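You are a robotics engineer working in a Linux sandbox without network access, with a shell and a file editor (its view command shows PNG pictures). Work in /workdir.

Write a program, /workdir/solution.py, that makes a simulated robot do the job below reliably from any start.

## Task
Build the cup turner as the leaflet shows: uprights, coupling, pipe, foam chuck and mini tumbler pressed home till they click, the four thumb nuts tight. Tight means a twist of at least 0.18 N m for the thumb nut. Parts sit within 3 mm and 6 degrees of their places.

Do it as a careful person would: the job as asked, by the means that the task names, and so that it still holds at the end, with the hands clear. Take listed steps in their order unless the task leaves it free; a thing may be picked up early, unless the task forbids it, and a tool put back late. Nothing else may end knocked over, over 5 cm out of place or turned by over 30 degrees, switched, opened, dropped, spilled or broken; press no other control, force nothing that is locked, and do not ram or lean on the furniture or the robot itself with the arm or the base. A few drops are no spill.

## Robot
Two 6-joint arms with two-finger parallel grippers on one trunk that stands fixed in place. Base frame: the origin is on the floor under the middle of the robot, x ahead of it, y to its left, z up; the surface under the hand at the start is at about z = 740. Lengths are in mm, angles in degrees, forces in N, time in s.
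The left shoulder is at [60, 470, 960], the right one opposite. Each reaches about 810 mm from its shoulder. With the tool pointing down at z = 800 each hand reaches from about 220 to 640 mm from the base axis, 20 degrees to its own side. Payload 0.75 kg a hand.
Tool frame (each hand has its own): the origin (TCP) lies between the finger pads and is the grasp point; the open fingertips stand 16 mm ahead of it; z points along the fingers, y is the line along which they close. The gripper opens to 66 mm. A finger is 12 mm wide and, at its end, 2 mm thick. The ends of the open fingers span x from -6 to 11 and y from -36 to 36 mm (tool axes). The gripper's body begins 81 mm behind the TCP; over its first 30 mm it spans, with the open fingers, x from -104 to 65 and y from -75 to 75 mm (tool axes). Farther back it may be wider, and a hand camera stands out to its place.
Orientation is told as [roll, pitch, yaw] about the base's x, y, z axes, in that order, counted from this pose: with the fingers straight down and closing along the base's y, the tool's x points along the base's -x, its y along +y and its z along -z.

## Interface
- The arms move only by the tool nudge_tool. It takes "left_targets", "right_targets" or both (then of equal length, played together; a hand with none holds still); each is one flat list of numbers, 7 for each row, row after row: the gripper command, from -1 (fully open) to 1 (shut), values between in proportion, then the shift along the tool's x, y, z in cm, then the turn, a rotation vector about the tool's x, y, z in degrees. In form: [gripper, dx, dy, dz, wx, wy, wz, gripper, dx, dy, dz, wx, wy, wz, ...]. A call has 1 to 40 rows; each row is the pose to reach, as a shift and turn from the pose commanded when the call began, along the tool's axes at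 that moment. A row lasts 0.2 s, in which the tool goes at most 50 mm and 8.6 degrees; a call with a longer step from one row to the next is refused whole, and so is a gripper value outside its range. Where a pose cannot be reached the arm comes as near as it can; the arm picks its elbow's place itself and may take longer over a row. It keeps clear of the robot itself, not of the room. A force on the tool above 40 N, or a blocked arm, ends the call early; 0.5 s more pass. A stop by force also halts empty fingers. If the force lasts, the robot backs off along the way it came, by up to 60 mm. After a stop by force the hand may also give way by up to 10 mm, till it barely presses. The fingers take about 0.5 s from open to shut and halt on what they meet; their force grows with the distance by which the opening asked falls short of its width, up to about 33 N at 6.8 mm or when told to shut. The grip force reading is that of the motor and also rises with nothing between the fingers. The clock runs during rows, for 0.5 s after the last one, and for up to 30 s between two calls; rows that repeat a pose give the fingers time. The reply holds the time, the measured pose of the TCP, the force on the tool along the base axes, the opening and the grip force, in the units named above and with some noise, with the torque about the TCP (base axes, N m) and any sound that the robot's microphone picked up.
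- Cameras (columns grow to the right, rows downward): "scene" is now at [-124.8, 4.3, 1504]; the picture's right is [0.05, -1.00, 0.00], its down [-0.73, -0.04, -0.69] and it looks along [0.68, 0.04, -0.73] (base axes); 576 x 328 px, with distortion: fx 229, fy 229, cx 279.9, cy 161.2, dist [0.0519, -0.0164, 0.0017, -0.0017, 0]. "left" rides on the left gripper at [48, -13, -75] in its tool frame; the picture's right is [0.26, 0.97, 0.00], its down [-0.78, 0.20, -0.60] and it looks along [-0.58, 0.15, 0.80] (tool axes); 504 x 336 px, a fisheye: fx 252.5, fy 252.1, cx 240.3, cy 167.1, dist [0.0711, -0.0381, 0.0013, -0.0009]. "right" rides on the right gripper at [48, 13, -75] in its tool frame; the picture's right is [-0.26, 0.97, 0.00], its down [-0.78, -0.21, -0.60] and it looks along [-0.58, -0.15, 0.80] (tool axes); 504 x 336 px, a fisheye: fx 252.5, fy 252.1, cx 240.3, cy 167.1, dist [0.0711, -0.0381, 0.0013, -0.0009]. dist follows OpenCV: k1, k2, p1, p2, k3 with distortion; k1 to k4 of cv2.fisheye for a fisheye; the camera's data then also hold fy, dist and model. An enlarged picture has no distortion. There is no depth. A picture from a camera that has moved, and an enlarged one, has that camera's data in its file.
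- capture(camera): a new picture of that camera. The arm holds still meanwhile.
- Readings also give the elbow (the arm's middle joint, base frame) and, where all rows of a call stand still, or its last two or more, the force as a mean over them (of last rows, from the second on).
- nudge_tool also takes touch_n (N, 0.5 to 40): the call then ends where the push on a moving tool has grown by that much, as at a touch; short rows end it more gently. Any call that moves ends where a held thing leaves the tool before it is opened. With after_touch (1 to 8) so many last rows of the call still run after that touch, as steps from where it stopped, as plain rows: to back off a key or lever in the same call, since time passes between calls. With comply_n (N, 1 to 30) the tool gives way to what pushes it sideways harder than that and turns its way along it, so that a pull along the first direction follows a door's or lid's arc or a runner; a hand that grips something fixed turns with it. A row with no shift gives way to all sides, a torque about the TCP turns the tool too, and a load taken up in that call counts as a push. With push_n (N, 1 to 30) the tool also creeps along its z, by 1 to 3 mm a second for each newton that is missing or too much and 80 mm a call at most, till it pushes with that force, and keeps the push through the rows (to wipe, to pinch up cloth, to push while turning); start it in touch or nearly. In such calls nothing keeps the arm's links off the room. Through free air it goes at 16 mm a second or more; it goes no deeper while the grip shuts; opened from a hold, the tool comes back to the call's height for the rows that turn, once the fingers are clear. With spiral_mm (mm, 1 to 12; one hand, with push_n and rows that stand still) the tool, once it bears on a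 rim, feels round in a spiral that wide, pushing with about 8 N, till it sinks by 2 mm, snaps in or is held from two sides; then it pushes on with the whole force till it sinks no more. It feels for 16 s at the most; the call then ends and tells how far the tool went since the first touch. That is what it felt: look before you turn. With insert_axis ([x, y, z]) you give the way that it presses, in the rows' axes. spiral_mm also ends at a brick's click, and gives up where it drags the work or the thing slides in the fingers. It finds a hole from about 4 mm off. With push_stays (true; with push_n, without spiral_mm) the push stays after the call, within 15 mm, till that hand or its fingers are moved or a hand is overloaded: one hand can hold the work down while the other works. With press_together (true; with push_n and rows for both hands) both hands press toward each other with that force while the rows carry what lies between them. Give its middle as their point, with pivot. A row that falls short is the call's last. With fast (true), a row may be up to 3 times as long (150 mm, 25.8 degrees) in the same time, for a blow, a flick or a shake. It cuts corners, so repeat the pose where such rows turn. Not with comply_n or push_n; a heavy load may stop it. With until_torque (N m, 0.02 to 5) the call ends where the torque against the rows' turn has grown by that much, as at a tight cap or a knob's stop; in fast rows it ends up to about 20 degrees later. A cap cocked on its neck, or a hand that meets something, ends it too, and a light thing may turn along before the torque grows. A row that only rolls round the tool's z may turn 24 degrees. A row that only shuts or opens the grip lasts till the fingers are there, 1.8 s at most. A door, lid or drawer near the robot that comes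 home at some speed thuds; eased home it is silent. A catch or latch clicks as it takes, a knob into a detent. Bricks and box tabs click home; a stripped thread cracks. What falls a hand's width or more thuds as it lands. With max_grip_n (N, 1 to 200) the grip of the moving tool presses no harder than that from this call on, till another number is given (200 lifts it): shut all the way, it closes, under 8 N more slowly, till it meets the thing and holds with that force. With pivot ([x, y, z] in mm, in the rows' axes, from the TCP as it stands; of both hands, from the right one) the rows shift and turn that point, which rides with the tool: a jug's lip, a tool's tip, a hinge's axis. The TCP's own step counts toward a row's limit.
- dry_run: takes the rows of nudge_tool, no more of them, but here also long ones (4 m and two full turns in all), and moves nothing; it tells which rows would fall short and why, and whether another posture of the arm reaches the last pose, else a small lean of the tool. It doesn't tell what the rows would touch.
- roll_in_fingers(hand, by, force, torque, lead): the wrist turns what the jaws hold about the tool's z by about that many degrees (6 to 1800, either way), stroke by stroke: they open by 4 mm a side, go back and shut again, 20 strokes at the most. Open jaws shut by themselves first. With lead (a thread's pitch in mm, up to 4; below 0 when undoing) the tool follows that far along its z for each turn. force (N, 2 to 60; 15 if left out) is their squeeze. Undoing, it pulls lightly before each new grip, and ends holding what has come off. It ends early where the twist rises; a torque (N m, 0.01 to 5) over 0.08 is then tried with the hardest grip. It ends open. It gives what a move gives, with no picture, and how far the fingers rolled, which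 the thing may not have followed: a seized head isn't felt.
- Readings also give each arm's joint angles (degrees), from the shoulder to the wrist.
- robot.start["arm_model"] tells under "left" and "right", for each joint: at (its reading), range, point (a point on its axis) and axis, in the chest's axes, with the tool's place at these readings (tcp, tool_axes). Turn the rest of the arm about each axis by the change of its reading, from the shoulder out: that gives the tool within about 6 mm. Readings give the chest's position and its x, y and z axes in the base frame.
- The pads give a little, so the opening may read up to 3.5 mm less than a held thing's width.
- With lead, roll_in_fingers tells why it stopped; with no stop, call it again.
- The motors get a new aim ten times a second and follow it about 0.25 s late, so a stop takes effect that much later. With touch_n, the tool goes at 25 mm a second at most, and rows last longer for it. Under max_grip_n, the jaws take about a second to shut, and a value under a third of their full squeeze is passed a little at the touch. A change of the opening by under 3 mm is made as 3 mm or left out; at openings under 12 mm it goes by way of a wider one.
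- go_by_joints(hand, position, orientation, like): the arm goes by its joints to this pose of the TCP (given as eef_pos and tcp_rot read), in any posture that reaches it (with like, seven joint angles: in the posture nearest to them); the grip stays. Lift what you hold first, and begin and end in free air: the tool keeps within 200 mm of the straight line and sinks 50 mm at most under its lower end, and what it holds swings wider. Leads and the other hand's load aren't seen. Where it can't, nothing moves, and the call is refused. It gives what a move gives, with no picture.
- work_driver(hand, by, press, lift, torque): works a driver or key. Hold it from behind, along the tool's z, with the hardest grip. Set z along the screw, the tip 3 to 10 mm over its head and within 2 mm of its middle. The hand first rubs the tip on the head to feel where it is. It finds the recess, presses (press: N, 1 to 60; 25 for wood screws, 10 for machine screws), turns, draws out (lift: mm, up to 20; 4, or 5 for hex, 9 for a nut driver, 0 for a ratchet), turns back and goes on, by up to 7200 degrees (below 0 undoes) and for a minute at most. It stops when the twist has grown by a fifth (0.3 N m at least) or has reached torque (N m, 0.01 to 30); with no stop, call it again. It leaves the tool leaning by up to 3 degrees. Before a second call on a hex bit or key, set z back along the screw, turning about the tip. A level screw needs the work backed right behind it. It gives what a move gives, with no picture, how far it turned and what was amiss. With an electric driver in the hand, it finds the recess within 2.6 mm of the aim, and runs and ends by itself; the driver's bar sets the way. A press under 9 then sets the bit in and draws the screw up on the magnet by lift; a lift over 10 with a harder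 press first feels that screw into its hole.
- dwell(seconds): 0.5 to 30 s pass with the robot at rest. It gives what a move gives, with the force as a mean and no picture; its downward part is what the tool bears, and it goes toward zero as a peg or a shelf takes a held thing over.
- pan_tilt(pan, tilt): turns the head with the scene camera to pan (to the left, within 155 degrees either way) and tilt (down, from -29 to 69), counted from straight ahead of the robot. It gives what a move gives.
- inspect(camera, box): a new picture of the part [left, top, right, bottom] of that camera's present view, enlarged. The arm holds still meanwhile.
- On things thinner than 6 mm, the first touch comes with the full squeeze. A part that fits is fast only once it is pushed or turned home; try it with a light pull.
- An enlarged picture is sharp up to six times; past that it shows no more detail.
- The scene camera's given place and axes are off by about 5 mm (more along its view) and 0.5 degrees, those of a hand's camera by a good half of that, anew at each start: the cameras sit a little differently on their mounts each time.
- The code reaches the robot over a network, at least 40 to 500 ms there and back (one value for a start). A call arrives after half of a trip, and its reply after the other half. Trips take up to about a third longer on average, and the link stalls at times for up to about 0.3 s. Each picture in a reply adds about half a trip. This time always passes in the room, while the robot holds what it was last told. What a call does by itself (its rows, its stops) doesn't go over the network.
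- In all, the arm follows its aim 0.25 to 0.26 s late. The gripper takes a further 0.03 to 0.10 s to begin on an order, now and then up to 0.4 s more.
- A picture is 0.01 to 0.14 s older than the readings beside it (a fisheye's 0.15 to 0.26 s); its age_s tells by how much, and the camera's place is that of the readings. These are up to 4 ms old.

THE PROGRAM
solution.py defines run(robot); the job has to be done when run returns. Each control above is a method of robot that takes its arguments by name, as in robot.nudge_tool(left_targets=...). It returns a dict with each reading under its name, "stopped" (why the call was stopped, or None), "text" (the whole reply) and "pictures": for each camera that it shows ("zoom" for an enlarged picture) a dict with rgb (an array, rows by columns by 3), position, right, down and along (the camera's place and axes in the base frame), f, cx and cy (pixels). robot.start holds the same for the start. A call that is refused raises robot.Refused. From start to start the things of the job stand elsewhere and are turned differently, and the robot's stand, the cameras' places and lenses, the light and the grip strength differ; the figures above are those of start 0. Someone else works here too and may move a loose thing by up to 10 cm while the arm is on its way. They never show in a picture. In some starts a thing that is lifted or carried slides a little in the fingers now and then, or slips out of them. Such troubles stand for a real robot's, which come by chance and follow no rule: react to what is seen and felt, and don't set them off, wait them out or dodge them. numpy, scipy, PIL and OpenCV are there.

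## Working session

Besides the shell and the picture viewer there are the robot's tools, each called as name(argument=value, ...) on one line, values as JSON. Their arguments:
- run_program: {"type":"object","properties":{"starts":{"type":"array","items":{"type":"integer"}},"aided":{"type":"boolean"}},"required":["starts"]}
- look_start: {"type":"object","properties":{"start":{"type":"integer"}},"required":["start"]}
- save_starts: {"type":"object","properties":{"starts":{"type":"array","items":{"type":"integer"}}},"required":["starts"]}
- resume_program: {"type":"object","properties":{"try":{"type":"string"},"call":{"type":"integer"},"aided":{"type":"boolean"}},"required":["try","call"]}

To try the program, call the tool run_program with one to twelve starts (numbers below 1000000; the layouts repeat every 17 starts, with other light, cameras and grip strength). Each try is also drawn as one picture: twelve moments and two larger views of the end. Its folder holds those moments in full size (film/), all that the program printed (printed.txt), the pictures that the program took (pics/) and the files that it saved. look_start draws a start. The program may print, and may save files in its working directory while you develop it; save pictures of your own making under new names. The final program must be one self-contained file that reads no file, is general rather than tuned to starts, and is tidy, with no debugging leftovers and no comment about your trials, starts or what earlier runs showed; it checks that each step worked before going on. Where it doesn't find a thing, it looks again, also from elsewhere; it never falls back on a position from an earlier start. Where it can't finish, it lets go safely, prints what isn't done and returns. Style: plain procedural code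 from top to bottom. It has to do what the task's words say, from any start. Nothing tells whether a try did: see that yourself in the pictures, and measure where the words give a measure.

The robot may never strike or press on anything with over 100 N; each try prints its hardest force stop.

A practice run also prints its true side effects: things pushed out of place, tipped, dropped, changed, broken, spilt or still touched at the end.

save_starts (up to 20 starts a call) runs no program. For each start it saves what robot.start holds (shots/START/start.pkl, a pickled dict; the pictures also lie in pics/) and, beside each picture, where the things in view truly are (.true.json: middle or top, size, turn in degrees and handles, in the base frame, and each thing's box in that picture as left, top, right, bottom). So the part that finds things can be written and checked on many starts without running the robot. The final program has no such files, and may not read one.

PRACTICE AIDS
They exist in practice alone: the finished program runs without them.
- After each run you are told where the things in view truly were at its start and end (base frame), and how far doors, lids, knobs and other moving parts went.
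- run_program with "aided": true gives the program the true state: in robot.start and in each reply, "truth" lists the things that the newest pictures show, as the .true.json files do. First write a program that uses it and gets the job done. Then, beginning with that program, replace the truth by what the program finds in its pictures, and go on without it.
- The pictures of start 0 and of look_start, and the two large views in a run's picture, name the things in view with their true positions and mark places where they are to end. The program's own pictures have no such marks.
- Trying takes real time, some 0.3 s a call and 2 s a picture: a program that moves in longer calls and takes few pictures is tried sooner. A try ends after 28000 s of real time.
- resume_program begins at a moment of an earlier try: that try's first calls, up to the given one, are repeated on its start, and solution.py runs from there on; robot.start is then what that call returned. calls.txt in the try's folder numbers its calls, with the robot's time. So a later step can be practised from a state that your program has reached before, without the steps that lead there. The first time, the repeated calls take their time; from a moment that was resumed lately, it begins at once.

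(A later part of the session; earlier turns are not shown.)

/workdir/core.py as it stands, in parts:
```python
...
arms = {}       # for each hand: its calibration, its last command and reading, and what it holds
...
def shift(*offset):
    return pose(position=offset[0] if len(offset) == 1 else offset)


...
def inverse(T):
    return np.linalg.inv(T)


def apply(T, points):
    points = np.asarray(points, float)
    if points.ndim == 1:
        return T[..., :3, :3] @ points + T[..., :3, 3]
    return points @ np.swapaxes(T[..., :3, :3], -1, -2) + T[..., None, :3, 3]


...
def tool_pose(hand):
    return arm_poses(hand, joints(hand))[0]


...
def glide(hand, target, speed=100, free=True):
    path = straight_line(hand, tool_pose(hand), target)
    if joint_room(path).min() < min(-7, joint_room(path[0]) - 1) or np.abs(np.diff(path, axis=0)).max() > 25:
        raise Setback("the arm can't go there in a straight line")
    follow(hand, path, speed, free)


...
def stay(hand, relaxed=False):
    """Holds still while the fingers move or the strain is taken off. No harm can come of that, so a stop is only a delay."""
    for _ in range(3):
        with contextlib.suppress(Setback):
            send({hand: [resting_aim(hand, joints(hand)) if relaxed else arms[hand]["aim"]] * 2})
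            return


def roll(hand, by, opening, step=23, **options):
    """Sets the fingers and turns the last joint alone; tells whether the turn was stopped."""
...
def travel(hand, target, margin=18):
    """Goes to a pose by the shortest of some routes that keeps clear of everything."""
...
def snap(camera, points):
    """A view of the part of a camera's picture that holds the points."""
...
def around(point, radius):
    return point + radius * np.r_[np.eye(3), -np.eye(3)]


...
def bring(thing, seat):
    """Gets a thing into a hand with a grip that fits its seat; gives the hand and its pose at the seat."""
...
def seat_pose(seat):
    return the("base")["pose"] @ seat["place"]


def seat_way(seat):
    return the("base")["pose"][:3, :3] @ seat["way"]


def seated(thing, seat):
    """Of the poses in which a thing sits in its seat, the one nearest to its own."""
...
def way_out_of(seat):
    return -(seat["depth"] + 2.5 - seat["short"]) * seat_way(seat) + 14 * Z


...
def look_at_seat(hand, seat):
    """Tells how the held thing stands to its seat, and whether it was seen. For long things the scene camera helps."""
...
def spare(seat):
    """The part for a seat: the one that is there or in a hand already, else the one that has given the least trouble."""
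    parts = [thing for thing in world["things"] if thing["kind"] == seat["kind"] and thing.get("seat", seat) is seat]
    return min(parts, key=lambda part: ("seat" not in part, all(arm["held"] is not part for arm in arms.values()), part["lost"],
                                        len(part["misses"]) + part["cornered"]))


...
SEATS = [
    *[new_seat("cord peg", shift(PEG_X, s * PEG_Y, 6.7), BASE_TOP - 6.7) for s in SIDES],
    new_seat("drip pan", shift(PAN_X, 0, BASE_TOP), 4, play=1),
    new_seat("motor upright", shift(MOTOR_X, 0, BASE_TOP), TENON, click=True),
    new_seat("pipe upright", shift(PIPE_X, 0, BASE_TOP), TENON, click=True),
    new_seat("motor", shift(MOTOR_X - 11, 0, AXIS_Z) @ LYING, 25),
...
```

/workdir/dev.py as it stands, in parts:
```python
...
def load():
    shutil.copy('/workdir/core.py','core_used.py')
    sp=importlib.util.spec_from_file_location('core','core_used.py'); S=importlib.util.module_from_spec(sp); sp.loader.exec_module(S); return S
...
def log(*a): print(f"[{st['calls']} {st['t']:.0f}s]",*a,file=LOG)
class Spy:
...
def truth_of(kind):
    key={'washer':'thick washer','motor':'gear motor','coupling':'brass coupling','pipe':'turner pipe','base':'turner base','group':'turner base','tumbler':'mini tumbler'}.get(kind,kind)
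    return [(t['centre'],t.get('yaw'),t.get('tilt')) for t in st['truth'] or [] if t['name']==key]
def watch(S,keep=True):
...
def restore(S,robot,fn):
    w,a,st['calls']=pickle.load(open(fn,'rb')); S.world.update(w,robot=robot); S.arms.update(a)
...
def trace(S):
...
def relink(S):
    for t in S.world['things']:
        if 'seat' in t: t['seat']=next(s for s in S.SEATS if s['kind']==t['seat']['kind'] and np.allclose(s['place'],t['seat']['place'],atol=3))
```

```bash
cd /workdir; grep -n "SAVED 16" runs/037_start43/log.txt | cut -c1-60; cat > solution.py <<'E'
import sys; sys.path.insert(0,'/workdir'); import dev, numpy as np
from dev import log, st
def run(robot):
    S=dev.load(); dev.watch(S); dev.trace(S); robot=dev.Spy(robot)
    dev.restore(S,robot,'/workdir/runs/037_start43/state_16.pkl'); dev.relink(S)
    Z=S.Z
    def tell(tag,h):
        S.snap(h,S.around(S.tool_pose(h)[:3,3],60))
        log('EXP',tag,'tcp',S.tool_pose(h)[:3,3],'F',S.arms[h]['force'],'w',S.arms[h]['opening'],'tw %.2f'%S.arms[h]['twist'],[t for t in dev.truth_of('thumb nut') if t[0][2]>860 and t[0][1]<110],dev.truth_of('pipe upright'))
    seat=S.SEATS[16]; th=S.spare(seat)
    hand,tool=S.bring(th,{"pose": S.shift(-seat["short"]*S.seat_way(seat))@S.seat_pose(seat),"way out":S.way_out_of(seat)})
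    S.travel(hand,S.shift(S.way_out_of(seat))@tool); S.look_at_seat(hand,seat); tell('before',hand)
    goal=S.seated(th,seat)@S.inverse(th['in hand']); lead=S.apply(S.inverse(goal),S.seat_pose(seat)[:3,3])
    def go(tag,dx,dy,dz):
        T=S.shift(dx,dy,dz)@goal
        try:
            S.glide(hand,T,40,False); S.glide(hand,T,40,False); tell('%s %s'%(tag,(dx,dy,dz)),hand); S.stay(hand,True)
        except S.Setback as e: log('EXP',tag,e)
    go('aside',9,0,28); go('aside',9,0,17); go('aside',5,0,17); go('aside',3,0,17);go('aside',1.5,0,17); go('in',0,0,17)
    go('in',0,0,12); go('in',0,0,28); go('in',0,0,22); go('in',0,0,17)
    for n in range(9):
        S.roll(hand,-60*((S.arms[hand]['read'][5]+165)//60),41)
        r=S.roll(hand,150-S.arms[hand]['read'][5],0,until_torque=0.1); tell('stroke %d %s'%(n,r),hand)
        if r: break
E
```

```text
638:[562 1127s] SAVED 16 real 1713 cpu 221 {'real_nudge_tool
```

resume_program(try="037_start43", call=562, aided=true)

```text
start 43: the program ran to its end; ended at 1355 s after 107 calls; force stops 0; side effects: none; picture: runs/038_start43/film.png
truly, at the start (base frame, mm): turner base middle [481.0, 89.0, 753.0], turned -15.0 degrees; motor clamp middle [428.0, 477.0, 764.0], turned -29.0 degrees; thick washer middle [323.0, 441.0, 760.0], turned 90.0 degrees; thick washer middle [323.0, 387.0, 760.0], turned 90.0 degrees; pipe clamp middle [415.0, 368.0, 760.0], turned -90.0 degrees; thick washer middle [323.0, 333.0, 760.0], turned 90.0 degrees; thick washer middle [323.0, 279.0, 760.0], turned 90.0 degrees; gear motor middle [535.0, 291.0, 777.0], turned 179.0 degrees; drip pan middle [424.0, -253.0, 758.0], turned -94.0 degrees; cord peg middle [416.0, -359.0, 786.0], turned 86.0 degrees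; cord peg middle [414.0, -394.0, 786.0], turned 86.0 degrees; motor upright middle [535.0, 440.0, 823.0], turned -90.0 degrees; thumb nut middle [317.0, -182.0, 751.0], turned -63.0 degrees; thumb nut middle [313.0, -269.0, 753.0], turned 61.0 degrees; pipe upright middle [535.0, 368.0, 816.0], turned -90.0 degrees; thumb nut middle [303.0, -352.0, 754.0], turned -15.0 degrees
truly, at the end (base frame, mm): turner base middle [306.0, 42.0, 753.0], turned -93.0 degrees; motor clamp middle [312.0, 167.0, 859.0], turned -94.0 degrees; thick washer middle [352.0, 164.0, 879.0], turned 85.0 degrees; thick washer middle [274.0, 169.0, 879.0], turned 67.0 degrees; pipe clamp middle [307.0, 49.0, 852.0], turned -94.0 degrees; thick washer middle [347.0, 48.0, 865.0], turned 102.0 degrees; thick washer middle [266.0, 52.0, 865.0], turned 102.0 degrees; gear motor middle [312.0, 156.0, 840.0], turned -2.0 degrees; drip pan middle [301.0, -44.0, 770.0], turned -93.0 degrees; cord peg middle [357.0, 105.0, 781.0], turned 162.0 degrees; cord peg middle [262.0, 111.0, 781.0], turned -137.0 degrees; motor upright middle [313.0, 167.0, 820.0], turned -93.0 degrees; thumb nut middle [317.0, -182.0, 751.0], turned -63.0 degrees; thumb nut middle [346.0, 48.0, 880.0], turned -127.0 degrees; pipe upright middle [306.0, 50.0, 813.0], turned -93.0 degrees; thumb nut middle [273.0, 169.0, 888.0], turned -153.0 degrees
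```

```bash
cd /workdir; grep "EXP\|>>" runs/038_start43/log.txt | cut -c1-250
```

```text
[602 1239s] EXP before tcp [348.5  48.7 915.7] F [ 0.9 -1.9  0.5] w 25.9 tw -0.00 [([347.0, 47.0, 905.0], -123.0, 1)] [([306.0, 50.0, 813.0], -93.0, 0)]
[605 1244s] EXP aside (9, 0, 28) tcp [355.2  48.8 913.8] F [-2.1  3.6 -2.2] w 25.9 tw 0.01 [([353.0, 47.0, 903.0], -123.0, 1)] [([306.0, 50.0, 813.0], -93.0, 0)]
[609 1249s] EXP aside (9, 0, 17) tcp [356.4  47.7 903.7] F [ 4.  -4.8  1.6] w 25.9 tw -0.01 [([355.0, 46.0, 893.0], -123.0, 1)] [([306.0, 50.0, 813.0], -93.0, 0)]
[613 1253s] EXP aside (5, 0, 17) tcp [351.6  50.  902.9] F [-0.7  2.  -1.3] w 25.9 tw 0.02 [([350.0, 48.0, 892.0], -123.0, 1)] [([306.0, 50.0, 813.0], -93.0, 0)]
[617 1257s] EXP aside (3, 0, 17) tcp [351.4  49.3 904.1] F [ 2.2 -3.5  1.2] w 25.9 tw -0.01 [([350.0, 47.0, 893.0], -123.0, 1)] [([306.0, 50.0, 813.0], -93.0, 0)]
[621 1261s] EXP aside (1.5, 0, 17) tcp [349.7  49.3 902.3] F [ 0.6 -1.1 -0.4] w 25.9 tw 0.05 [([348.0, 47.0, 891.0], -123.0, 1)] [([306.0, 50.0, 813.0], -93.0, 0)]
[625 1265s] EXP in (0, 0, 17) tcp [347.8  49.1 901.5] F [ 0.7 -1.6  0. ] w 25.9 tw 0.01 [([346.0, 47.0, 891.0], -123.0, 1)] [([306.0, 50.0, 813.0], -93.0, 0)]
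[629 1269s] EXP in (0, 0, 12) tcp [346.6  49.6 899. ] F [-0.6  1.3 -0.4] w 25.9 tw 0.02 [([345.0, 48.0, 888.0], -123.0, 1)] [([306.0, 50.0, 813.0], -93.0, 0)]
[633 1274s] EXP in (0, 0, 28) tcp [346.9  49.1 912.3] F [-1.7  3.  -1.5] w 25.9 tw -0.00 [([345.0, 47.0, 902.0], -123.0, 1)] [([306.0, 50.0, 813.0], -93.0, 0)]
[637 1278s] EXP in (0, 0, 22) tcp [346.7  49.2 907.2] F [ 0.2  1.2 -0.9] w 25.9 tw 0.02 [([345.0, 47.0, 896.0], -123.0, 1)] [([306.0, 50.0, 813.0], -93.0, 0)]
[641 1282s] EXP in (0, 0, 17) tcp [347.   48.2 903.1] F [ 1.9 -1.4 -0.1] w 25.9 tw -0.01 [([345.0, 46.0, 892.0], -123.0, 1)] [([306.0, 50.0, 813.0], -93.0, 0)]
[645 1289s] EXP stroke 0 False tcp [346.3  49.5 903.5] F [-1.7  1.3 -0.7] w 0.0 tw 0.00 [([346.0, 48.0, 880.0], -127.0, 0)] [([306.0, 50.0, 813.0], -93.0, 0)]
[648 1297s] EXP stroke 1 False tcp [345.6  49.1 903.8] F [-2.2  2.8 -2. ] w 0.0 tw 0.01 [([346.0, 48.0, 880.0], -127.0, 0)] [([306.0, 50.0, 813.0], -93.0, 0)]
[651 1305s] EXP stroke 2 False tcp [346.   47.8 905. ] F [ 0.2  0.3 -0.3] w 0.0 tw -0.00 [([346.0, 48.0, 880.0], -127.0, 0)] [([306.0, 50.0, 813.0], -93.0, 0)]
[654 1314s] EXP stroke 3 False tcp [346.6  48.  905.7] F [-0.3  1.9 -0.8] w 0.0 tw -0.02 [([346.0, 48.0, 880.0], -127.0, 0)] [([306.0, 50.0, 813.0], -93.0, 0)]
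[657 1322s] EXP stroke 4 False tcp [345.8  48.4 906.1] F [0.1 1.6 0.3] w 0.0 tw 0.00 [([346.0, 48.0, 880.0], -127.0, 0)] [([306.0, 50.0, 813.0], -93.0, 0)]
[660 1330s] EXP stroke 5 False tcp [345.7  48.4 905.7] F [-3.   3.  -0.4] w 0.0 tw 0.01 [([346.0, 48.0, 880.0], -127.0, 0)] [([306.0, 50.0, 813.0], -93.0, 0)]
[663 1338s] EXP stroke 6 False tcp [345.7  48.3 905.9] F [ 0.  -1.3  2.1] w 0.0 tw 0.03 [([346.0, 48.0, 880.0], -127.0, 0)] [([306.0, 50.0, 813.0], -93.0, 0)]
[666 1346s] EXP stroke 7 False tcp [346.4  47.5 905.9] F [-0.9  1.6 -2.1] w 0.0 tw -0.01 [([346.0, 48.0, 880.0], -127.0, 0)] [([306.0, 50.0, 813.0], -93.0, 0)]
[669 1354s] EXP stroke 8 False tcp [346.8  48.1 905.9] F [ 0.6 -0.6  0.6] w 0.0 tw 0.01 [([346.0, 48.0, 880.0], -127.0, 0)] [([306.0, 50.0, 813.0], -93.0, 0)]
```

```bash
cd /workdir && wc -l src/*.py && cat src/l_fit.py src/m_run.py
```

```text
   112 src/a_head.py
   155 src/b_solids.py
   125 src/c_parts.py
   140 src/d_vision.py
   222 src/e_arms.py
   146 src/f_paths.py
   270 src/g_look.py
   166 src/h_survey.py
   205 src/i_grips.py
   212 src/j_handle.py
   118 src/k_base.py
   259 src/l_fit.py
   106 src/m_run.py
  2236 total


# ---------------------------------------------------------------- fitting parts

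AXIS_Z = BASE_TOP + AXIS_HEIGHT
DOWNWARD, ENDWISE = -Z, -X
HOLDING_DOWN, TIGHT = 20.0, 0.33
BRACING_SPOTS = {"left": [(MOTOR_X, 0, AXIS_Z + 36), (-151, 52, BASE_TOP), (-151, -52, BASE_TOP)],
                 "right": [(x, s * 52, BASE_TOP) for x in (90, 120, 152) for s in SIDES]}


def seat_pose(seat):
    return the("base")["pose"] @ seat["place"]


def seat_way(seat):
    return the("base")["pose"][:3, :3] @ seat["way"]


def seated(thing, seat):
    """Of the poses in which a thing sits in its seat, the one nearest to its own."""
    options = seat_pose(seat) @ symmetries(seat["kind"])
    best = options[norm(to_vector(options @ inverse(thing["pose"]))[:, 3:]).argmin()]
    if SYMMETRY.get(seat["kind"], 1) > 2:
        return pose(aligning(thing["pose"][:3, 2], best[:3, 2])[:3, :3] @ thing["pose"][:3, :3], best[:3, 3])
    return best


def way_out_of(seat):
    return -(seat["depth"] + 2.5 - seat["short"]) * seat_way(seat) + 14 * Z


def entered(thing, seat):
    """Whether a thing is past the mouth of its seat."""
    miss, way = step_between(thing["pose"], seated(thing, seat), np.zeros(3)), seat_way(seat)
    return -8 < miss[:3] @ way < seat["depth"] - 1 and norm(np.cross(miss[:3], way)) < 4 and norm(miss[3:]) < 10


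def clicks_owed():
    """How many of the push fits on the base have not clicked, or have popped out since."""
    return sum(part["seat"]["click"] for part in mounted()) - world["clicks"] + world["pops"]


def look_at_seat(hand, seat):
    """Tells how the held thing stands to its seat, and whether it was seen. For long things the scene camera helps."""
    points = np.r_[held_outline(hand), around(seat_pose(seat)[:3, 3] - seat["depth"] * seat_way(seat), 50)]
    views = [snap(hand, points)]
    put(the("base"), fit_base(views[0]))
    if MODELS[seat["kind"]]["radius"] > 50:
        view = snap("scene", np.r_[points, outline_of(MODELS["base"], the("base")["pose"], 0)])
        views.append(dict(view, camera=the("base")["pose"] @ inverse(fit_base(view)) @ view["camera"]))
    return fit_held(hand, views)


def line_up(hand, seat):
    """Brings the held thing to the mouth of its seat; gives the tool's pose at the seat and the tool's point that leads."""
    thing = arms[hand]["held"]
    inside, taken = entered(thing, seat), thing["in hand"]
    for _ in range(4):
        check_hold(hand)
        if not look_at_seat(hand, seat) and not inside and "doubted" not in thing:
            thing.update(doubted=True, grip=dict(thing["grip"], firm=False))
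            raise Setback(f"the {thing['kind']} is not seen in the fingers")
        way, askew = seat_way(seat), turn(the("base")["pose"][:3, 1], -seat["lean"], seat_pose(seat)[:3, 3])
        goal = askew @ seated(thing, seat) @ inverse(thing["in hand"])
        mouth, lead = shift(-(seat["depth"] + 2.5) * way) @ goal, apply(inverse(goal), seat_pose(seat)[:3, 3])
        miss = step_between(tool_pose(hand), mouth, lead)
        if has_slid(thing, taken) and np.isinf(tool_costs(hand, goal[None], [present_grip(thing)], way_out_of(seat), standing_things())[0]):
            raise Setback(f"the {thing['kind']} has slid in the fingers")
        if inside or norm(np.cross(miss[:3], way)) < 1.5 * seat["play"] and abs(miss[:3] @ way) < 3 and norm(miss[3:]) < 2:
            break
        if norm(miss[:2]) > 5 or norm(miss[3:]) > 5:
            glide(hand, shift(8 * Z) @ mouth, 60)
        settle(hand, mouth, lead, way, seat["play"], 1.8)
    return goal, lead


def push_through(hand, path, lead, force, helper):
    """Goes through rows of joint angles while the leading point pushes with a force. A helping hand pushes back."""
    aims = aims_for(hand, path)[0] + strain(hand, lead, force)
    aims = {hand: np.vstack([aims, aims[-1]])}
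    if helper and force.any():
        aims[helper] = [push_aim(helper, TIP, -0.7 * force - HOLDING_DOWN * Z)]
    send(aims)


def work_in(hand, seat, goal, lead, helper):
    """Goes along the seat's way in short steps till the part is down or clicks. Where it is held up, it pushes harder,
    and at the mouth it feels round. Gives the distance left."""
    way, force, stuck, held = seat_way(seat), 0, False, arms[hand]["held"]
    end, most = (-8, 28) if seat["click"] else (seat["short"], 8)
    left = step_between(tool_pose(hand), goal, lead)[:3] @ way
    while left > end and force <= most and -arms[hand]["force"] @ way < 33 and clicks_owed() > -bool(held):
        stride = 2.5 if stuck else 10 if 13 < left < seat["depth"] - 5 and force <= 4 else 5
        target = shift(-max(left - stride, min(end - 3, left - 2)) * way) @ goal
        push_through(hand, paced(hand, straight_line(hand, tool_pose(hand), target), 30), lead, force * way, helper)
        before, left = left, step_between(tool_pose(hand), goal, lead)[:3] @ way
        stuck = before - left < 0.3 * stride
        force += 4 * stuck
        if stuck and held and left > max(seat["depth"] - 5, end) and force <= 16:
            ring = np.c_[arc((0, 0), min(1 + force / 4, 4), 0, 396, 12), np.zeros(12)] @ aligning(Z, way)[:3, :3].T
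            push_through(hand, joints_for(hand, shift(np.r_[ring, [0 * way]] + (1 - left) * way) @ goal), lead, force * way, helper)
            left = step_between(tool_pose(hand), goal, lead)[:3] @ way
    send({hand: [resting_aim(hand, joints(hand))] * 2 for hand in (hand, helper or hand)})
    return left


def screw_on(hand):
    """Runs the gripped nut down in strokes of the wrist, then tightens it in short steps till the wrist bears enough twist."""
    arm = arms[hand]
    down = arm["read"][5] < 130 and roll(hand, 20, 0, 6, until_torque=0.1)
    for _ in range(28):
        if arm["opening"] < 20:
            raise Setback("the fingers have lost the thumb nut")
        if arm["read"][5] > (150 if down else 100):
            roll(hand, -60 if down else -60 * ((arm["read"][5] + 165) // 60), 41)
        if not down:
            down = roll(hand, 150 - arm["read"][5], 0, until_torque=0.1)
            continue
        roll(hand, np.clip(100 * (TIGHT + arm["twist"]), 4, 10), 0, 4)
        if -arm["twist"] > TIGHT:
            return
    raise Setback("the thumb nut does not get tight")


def poise(hand, spots, way, beside):
    """Brings shut fingers before one of some spots of the build, the first if it can, clear of the other arm in some postures.
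    Gives the tool's pose with its tip on the spot."""
    tools = shift(apply(the("base")["pose"], spots))[:, None] @ leaning_tools() @ shift(-TIP)
    costs = (np.minimum(np.arange(len(spots)), 1)[:, None] + (angle_between(tools[..., :3, 2], -Z) / 30) ** 2 + 4 * np.abs(tools[..., 2, 1])).ravel()
    tools = tools.reshape(-1, 4, 4)
    q = joints_for(hand, shift(-7 * way) @ tools)
    k = np.flatnonzero(np.minimum(joint_room(q), joint_room(joints_for(hand, shift(-12 * way) @ tools @ shift(0, 0, -STANDOFF)))) > 4)
    room = np.min([(arm_gaps(hand, q[k], 0, standing_things(), None, 25, posture) / np.r_[LEEWAY, [8] * 7]).min(1, initial=3)
                   for posture in beside], 0) if len(k) else [0]
    if max(room) < 0.9:
        raise OutOfReach(f"the {hand} hand finds no place to press on")
    tool = tools[k[np.argmin(costs[k] + np.abs(q[k] - joints(hand)).max(1) / 200 + 6 / np.maximum(room, 1e-3))]]
    arms[hand]["gripped"] = 0
    set_opening(hand, 1.5)
    travel(hand, shift(-12 * way) @ tool @ shift(0, 0, -STANDOFF))
    glide(hand, shift(-12 * way) @ tool, 60)
    return tool


def hold_down(hand, beside):
    glide(hand, shift(-2 * Z) @ poise(hand, BRACING_SPOTS[hand], -Z, beside), 30, False)
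    for share in (0.4, 1):
        send({hand: [push_aim(hand, TIP, -share * HOLDING_DOWN * Z)] * 2})


def nearer_hand(point):
    return min(HANDS, key=lambda hand: norm((point - SHOULDERS[hand])[:2]))


def press_home(seat):
    """Presses with the fingertips on what stands out farthest over a push fit."""
    way, spots = seat_way(seat), []
    for aside in (0 * Y, 31 * Y, -31 * Y) if seat["way"] is DOWNWARD else (0 * Z, 9 * Z):
        line = seat["place"][:3, 3] + aside - np.outer(np.arange(260, 0, -0.5), seat["way"])
        spots.append(line[np.argmax(gaps(apply(the("base")["pose"], line), 0, mounted(), 2, False) < 0)])
    hand = nearer_hand(apply(the("base")["pose"], spots[0]))
    helper = other(hand) if seat["way"] is ENDWISE else None
    make_room(hand)
    tool = poise(hand, spots, way, [joints(other(hand))])
    if helper:
        hold_down(helper, [joints(hand), joints_for(hand, tool)])
    work_in(hand, dict(seat, depth=0), shift(min(seat["depth"] / 3, 12) * way) @ tool, TIP, helper)
    glide(hand, shift(-12 * way) @ tool, 50)
    withdraw(hand)
    if helper:
        withdraw(helper)


def attach(thing, T):
    thing["on base"] = inverse(the("base")["pose"]) @ T
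    put(the("base"), the("base")["pose"])


def fit_part(thing, seat):
    """Brings a thing into its seat and lets go; a nut is screwed tight first."""
    hand, tool = bring(thing, {"pose": shift(-seat["short"] * seat_way(seat)) @ seat_pose(seat), "way out": way_out_of(seat)})
    before = shift(way_out_of(seat)) @ tool
    if not entered(thing, seat):
        travel(hand, before)
    helper = other(hand) if seat["way"] is ENDWISE else None
    if helper:
        hold_down(helper, joints_for(hand, np.array([tool, before])))
    goal, lead = line_up(hand, seat)
    left = work_in(hand, seat, goal, lead, helper)
    check_hold(hand)
    clicked = clicks_owed() < 0
    if not clicked and left > max(seat["short"] + 5, 0.4 * seat["depth"]):
        glide(hand, shift(-(seat["depth"] + 6) * seat_way(seat)) @ goal, 40)
        raise Setback(f"the {thing['kind']} did not go in")
    arms[hand]["held"] = None
    thing.update(seat=seat, slack=thing["kind"] == "thumb nut")
    attach(thing, shift(-max(left, 3) * seat_way(seat) * (seat["click"] and not clicked)) @ seated(thing, seat))
    if thing["slack"]:
        screw_on(hand)
        thing["slack"] = False
    let_go(hand)
    if helper:
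        withdraw(helper)


def look_in_seat(thing, seat):
    """Fits a thing that was let go in its seat: from where the hand is and, if it isn't seen there, from two more sides."""
    model, way, sights, best = MODELS[thing["kind"]], seat_way(seat), [], dict(NO_FIT, pose=thing["pose"])
    hand = min(HANDS, key=lambda hand: norm(tool_pose(hand)[:3, 3] - middle_of(thing)))
    for again in range(3):
        if again or norm(tool_pose(hand)[:3, 3] - middle_of(thing)) > model["radius"] + 90:
            hand = nearer_hand(middle_of(thing))
            make_room(hand)
            T, q = viewpoints(hand, middle_of(thing), 170 + model["radius"], 25)
            along = (T @ arms[hand]["mount"])[:, :3, 2]
            novelty = np.min([np.minimum(angle_between(along, sight), 40) for sight in [way, *sights]], 0)
            travel(hand, T[np.argmax(novelty - np.abs(q - joints(hand)).max(1) / 10)])
        view = snap(hand, outline_of(model, thing["pose"], 40))
        sights.append(view["camera"][:3, 2])
        put(the("base"), fit_base(view))
        doubt = doubt_of((0.7, 0.7, 2.5), (2, 2, 20 if thing["kind"] == "thumb nut" else 2), aligning(Z, way))
        fit = fit_near([aimed_at(view, thing)], model, seated(thing, seat), doubt)
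        miss = step_between(seated(fit, seat), fit["pose"], model["middle"])
        if fit["score"] > 0.27 and miss[:3] @ way > -2.6 and norm(np.cross(miss[:3], way)) < 2.6 and norm(miss[3:]) < 5:
            return dict(fit, pose=shift(-(miss[:3] @ way) * way) @ fit["pose"], sits=True)
        best = max(best, fit, key=merit)
    return dict(best, sits=False)


def spare(seat):
    """The part for a seat: the one that is there or in a hand already, else the one that has given the least trouble."""
    parts = [thing for thing in world["things"] if thing["kind"] == seat["kind"] and thing.get("seat", seat) is seat]
    return min(parts, key=lambda part: ("seat" not in part, all(arm["held"] is not part for arm in arms.values()), part["lost"],
                                        len(part["misses"]) + part["cornered"]))


def mount(seat):
    """Fits the part of a seat and checks it. If it is not home, it is left to be taken again."""
    thing = spare(seat)
    for needed in (thing, the("base")):
        if needed["lost"]:
            raise Setback(f"the {needed['kind']} was not found")
    if "on base" not in thing:
        fit_part(thing, seat)
    for push_fit in [seat] * seat["click"] + [part["seat"] for part in mounted() if part["seat"]["click"]][:3]:
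        if clicks_owed() > 0:
            press_home(push_fit)
    if seat["click"] and clicks_owed() <= 0:
        attach(thing, seated(thing, seat))
        return
    fit = look_in_seat(thing, seat)
    if fit["sits"] and not seat["click"] and not thing["slack"]:
        attach(thing, fit["pose"])
        return
    del thing["on base"]
    threaded = thing["kind"] == "thumb nut" and entered(fit, seat)
    thing.update({"pose": fit["pose"], "doubt": doubt_of(2, 2), "way out": -(seat["depth"] + 6) * seat_way(seat) * (not threaded)})
    raise Setback(f"the {thing['kind']} is not home") if fit["score"] > 0.27 else missed(thing)


# ---------------------------------------------------------------- the job

def new_seat(kind, place, depth, way=DOWNWARD, click=False, play=0.7, short=0.8, lean=0.0):
    """Where a part goes on the base. It goes in along a way for some depth, with some play, and is let go a little short.
    A lean holds its far end up meanwhile."""
    return dict(kind=kind, place=place, depth=depth, way=way, click=click, play=play, short=short, lean=lean, shunned=[])


def clamped(x, clamp, height, stud):
    """The seats of a clamp, its washers and its nuts."""
    return ([new_seat(clamp, shift(x, 0, AXIS_Z), stud)]
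            + [new_seat("washer", shift(x, s * STUD_Y, AXIS_Z + height), stud - height, short=4) for s in SIDES]
            + [new_seat("thumb nut", shift(x, s * STUD_Y, AXIS_Z + height + 3), stud - height - 3, short=6) for s in SIDES])


SEATS = [
    *[new_seat("cord peg", shift(PEG_X, s * PEG_Y, 6.7), BASE_TOP - 6.7) for s in SIDES],
    new_seat("drip pan", shift(PAN_X, 0, BASE_TOP), 4, play=1),
    new_seat("motor upright", shift(MOTOR_X, 0, BASE_TOP), TENON, click=True),
    new_seat("pipe upright", shift(PIPE_X, 0, BASE_TOP), TENON, click=True),
    new_seat("motor", shift(MOTOR_X - 11, 0, AXIS_Z) @ LYING, 25),
    *clamped(MOTOR_X, "motor clamp", 36, 53),
    new_seat("coupling", shift(-107, 0, AXIS_Z - 0.7) @ LYING, 13, ENDWISE, True),
    new_seat("pipe", shift(-87, 0, AXIS_Z - 0.7) @ LYING, 13, ENDWISE, True, lean=2),
    *clamped(PIPE_X, "pipe clamp", 22, 39),
    new_seat("foam chuck", shift(68.5, 0, AXIS_Z) @ LYING, 30, ENDWISE, True, 1),
    new_seat("tumbler", shift(35.5, 0, AXIS_Z) @ LYING, 77, ENDWISE, True, 1),
]


def survey():
    world["things"].clear()
    survey_table()
    calibrate()
    survey_parts()


def draw_back(hand):
    """Takes the strain off an arm. Unless it has a part in its fingers, it lets go and leaves what it is close to."""
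    arm = arms[hand]
    stay(hand, relaxed=True)
    if arm["held"] and arm["held"]["kind"] != "base":
        with contextlib.suppress(Lost):
            check_hold(hand)
            return
    if arm["held"] or arm["opening"] > max(33 * (1 - arm["grip"]) + 1.5, 4):
        let_go(hand)
    elif arm_gaps(hand, joints(hand)[None], arm["opening"], standing_things()).min() < 8:
        glide(hand, tool_pose(hand) @ shift(0, 0, -25), 60)


def regroup():
    """After a setback: frees the hands and looks for what is lost."""
    for hand in HANDS:
        with contextlib.suppress(Setback):
            draw_back(hand)
    if any(thing["lost"] for thing in world["things"]) or not any(arm["held"] for arm in arms.values()):
        for hand in HANDS:
            park(hand)
    if any(thing["lost"] for thing in world["things"]) and len(world["table shade"]) > 2:
        for kind in TRAYS:
            check_tray(the(kind))
        find_lost()


def persist(step, *arguments, tries=8):
    for attempt in range(tries):
        try:
            if attempt:
                regroup()
            return step(*arguments)
        except Setback as setback:
            print(f"Setback: {setback}.")
    raise Setback(f"it failed {tries} times")


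def next_step(seats):
    """Fills the first of the seats. A place of the base from which that proves out of reach is shunned from then on."""
    if "seat" not in spare(seats[0]):
        move_base(seats)
    try:
        mount(seats[0])
    except OutOfReach:
        seats[0]["shunned"].append(the("base")["pose"][:2, 3])
        raise


def run(robot):
    undone = list(SEATS)
    try:
        wake(robot)
        persist(survey, tries=3)
        while undone:
            persist(next_step, undone)
            undone.pop(0)
    except (Setback, robot.Refused) as reason:
        print(f"Giving up, as {reason}.")
    for step, hand in itertools.product((draw_back, put_away, park), HANDS):
        with contextlib.suppress(Setback, robot.Refused):
            step(hand)
    if undone or clicks_owed() > 0:
        print("Not done:", ", ".join(seat["kind"] for seat in undone) or "a push fit has not clicked")
    else:
        print("The cup turner is built.")
```

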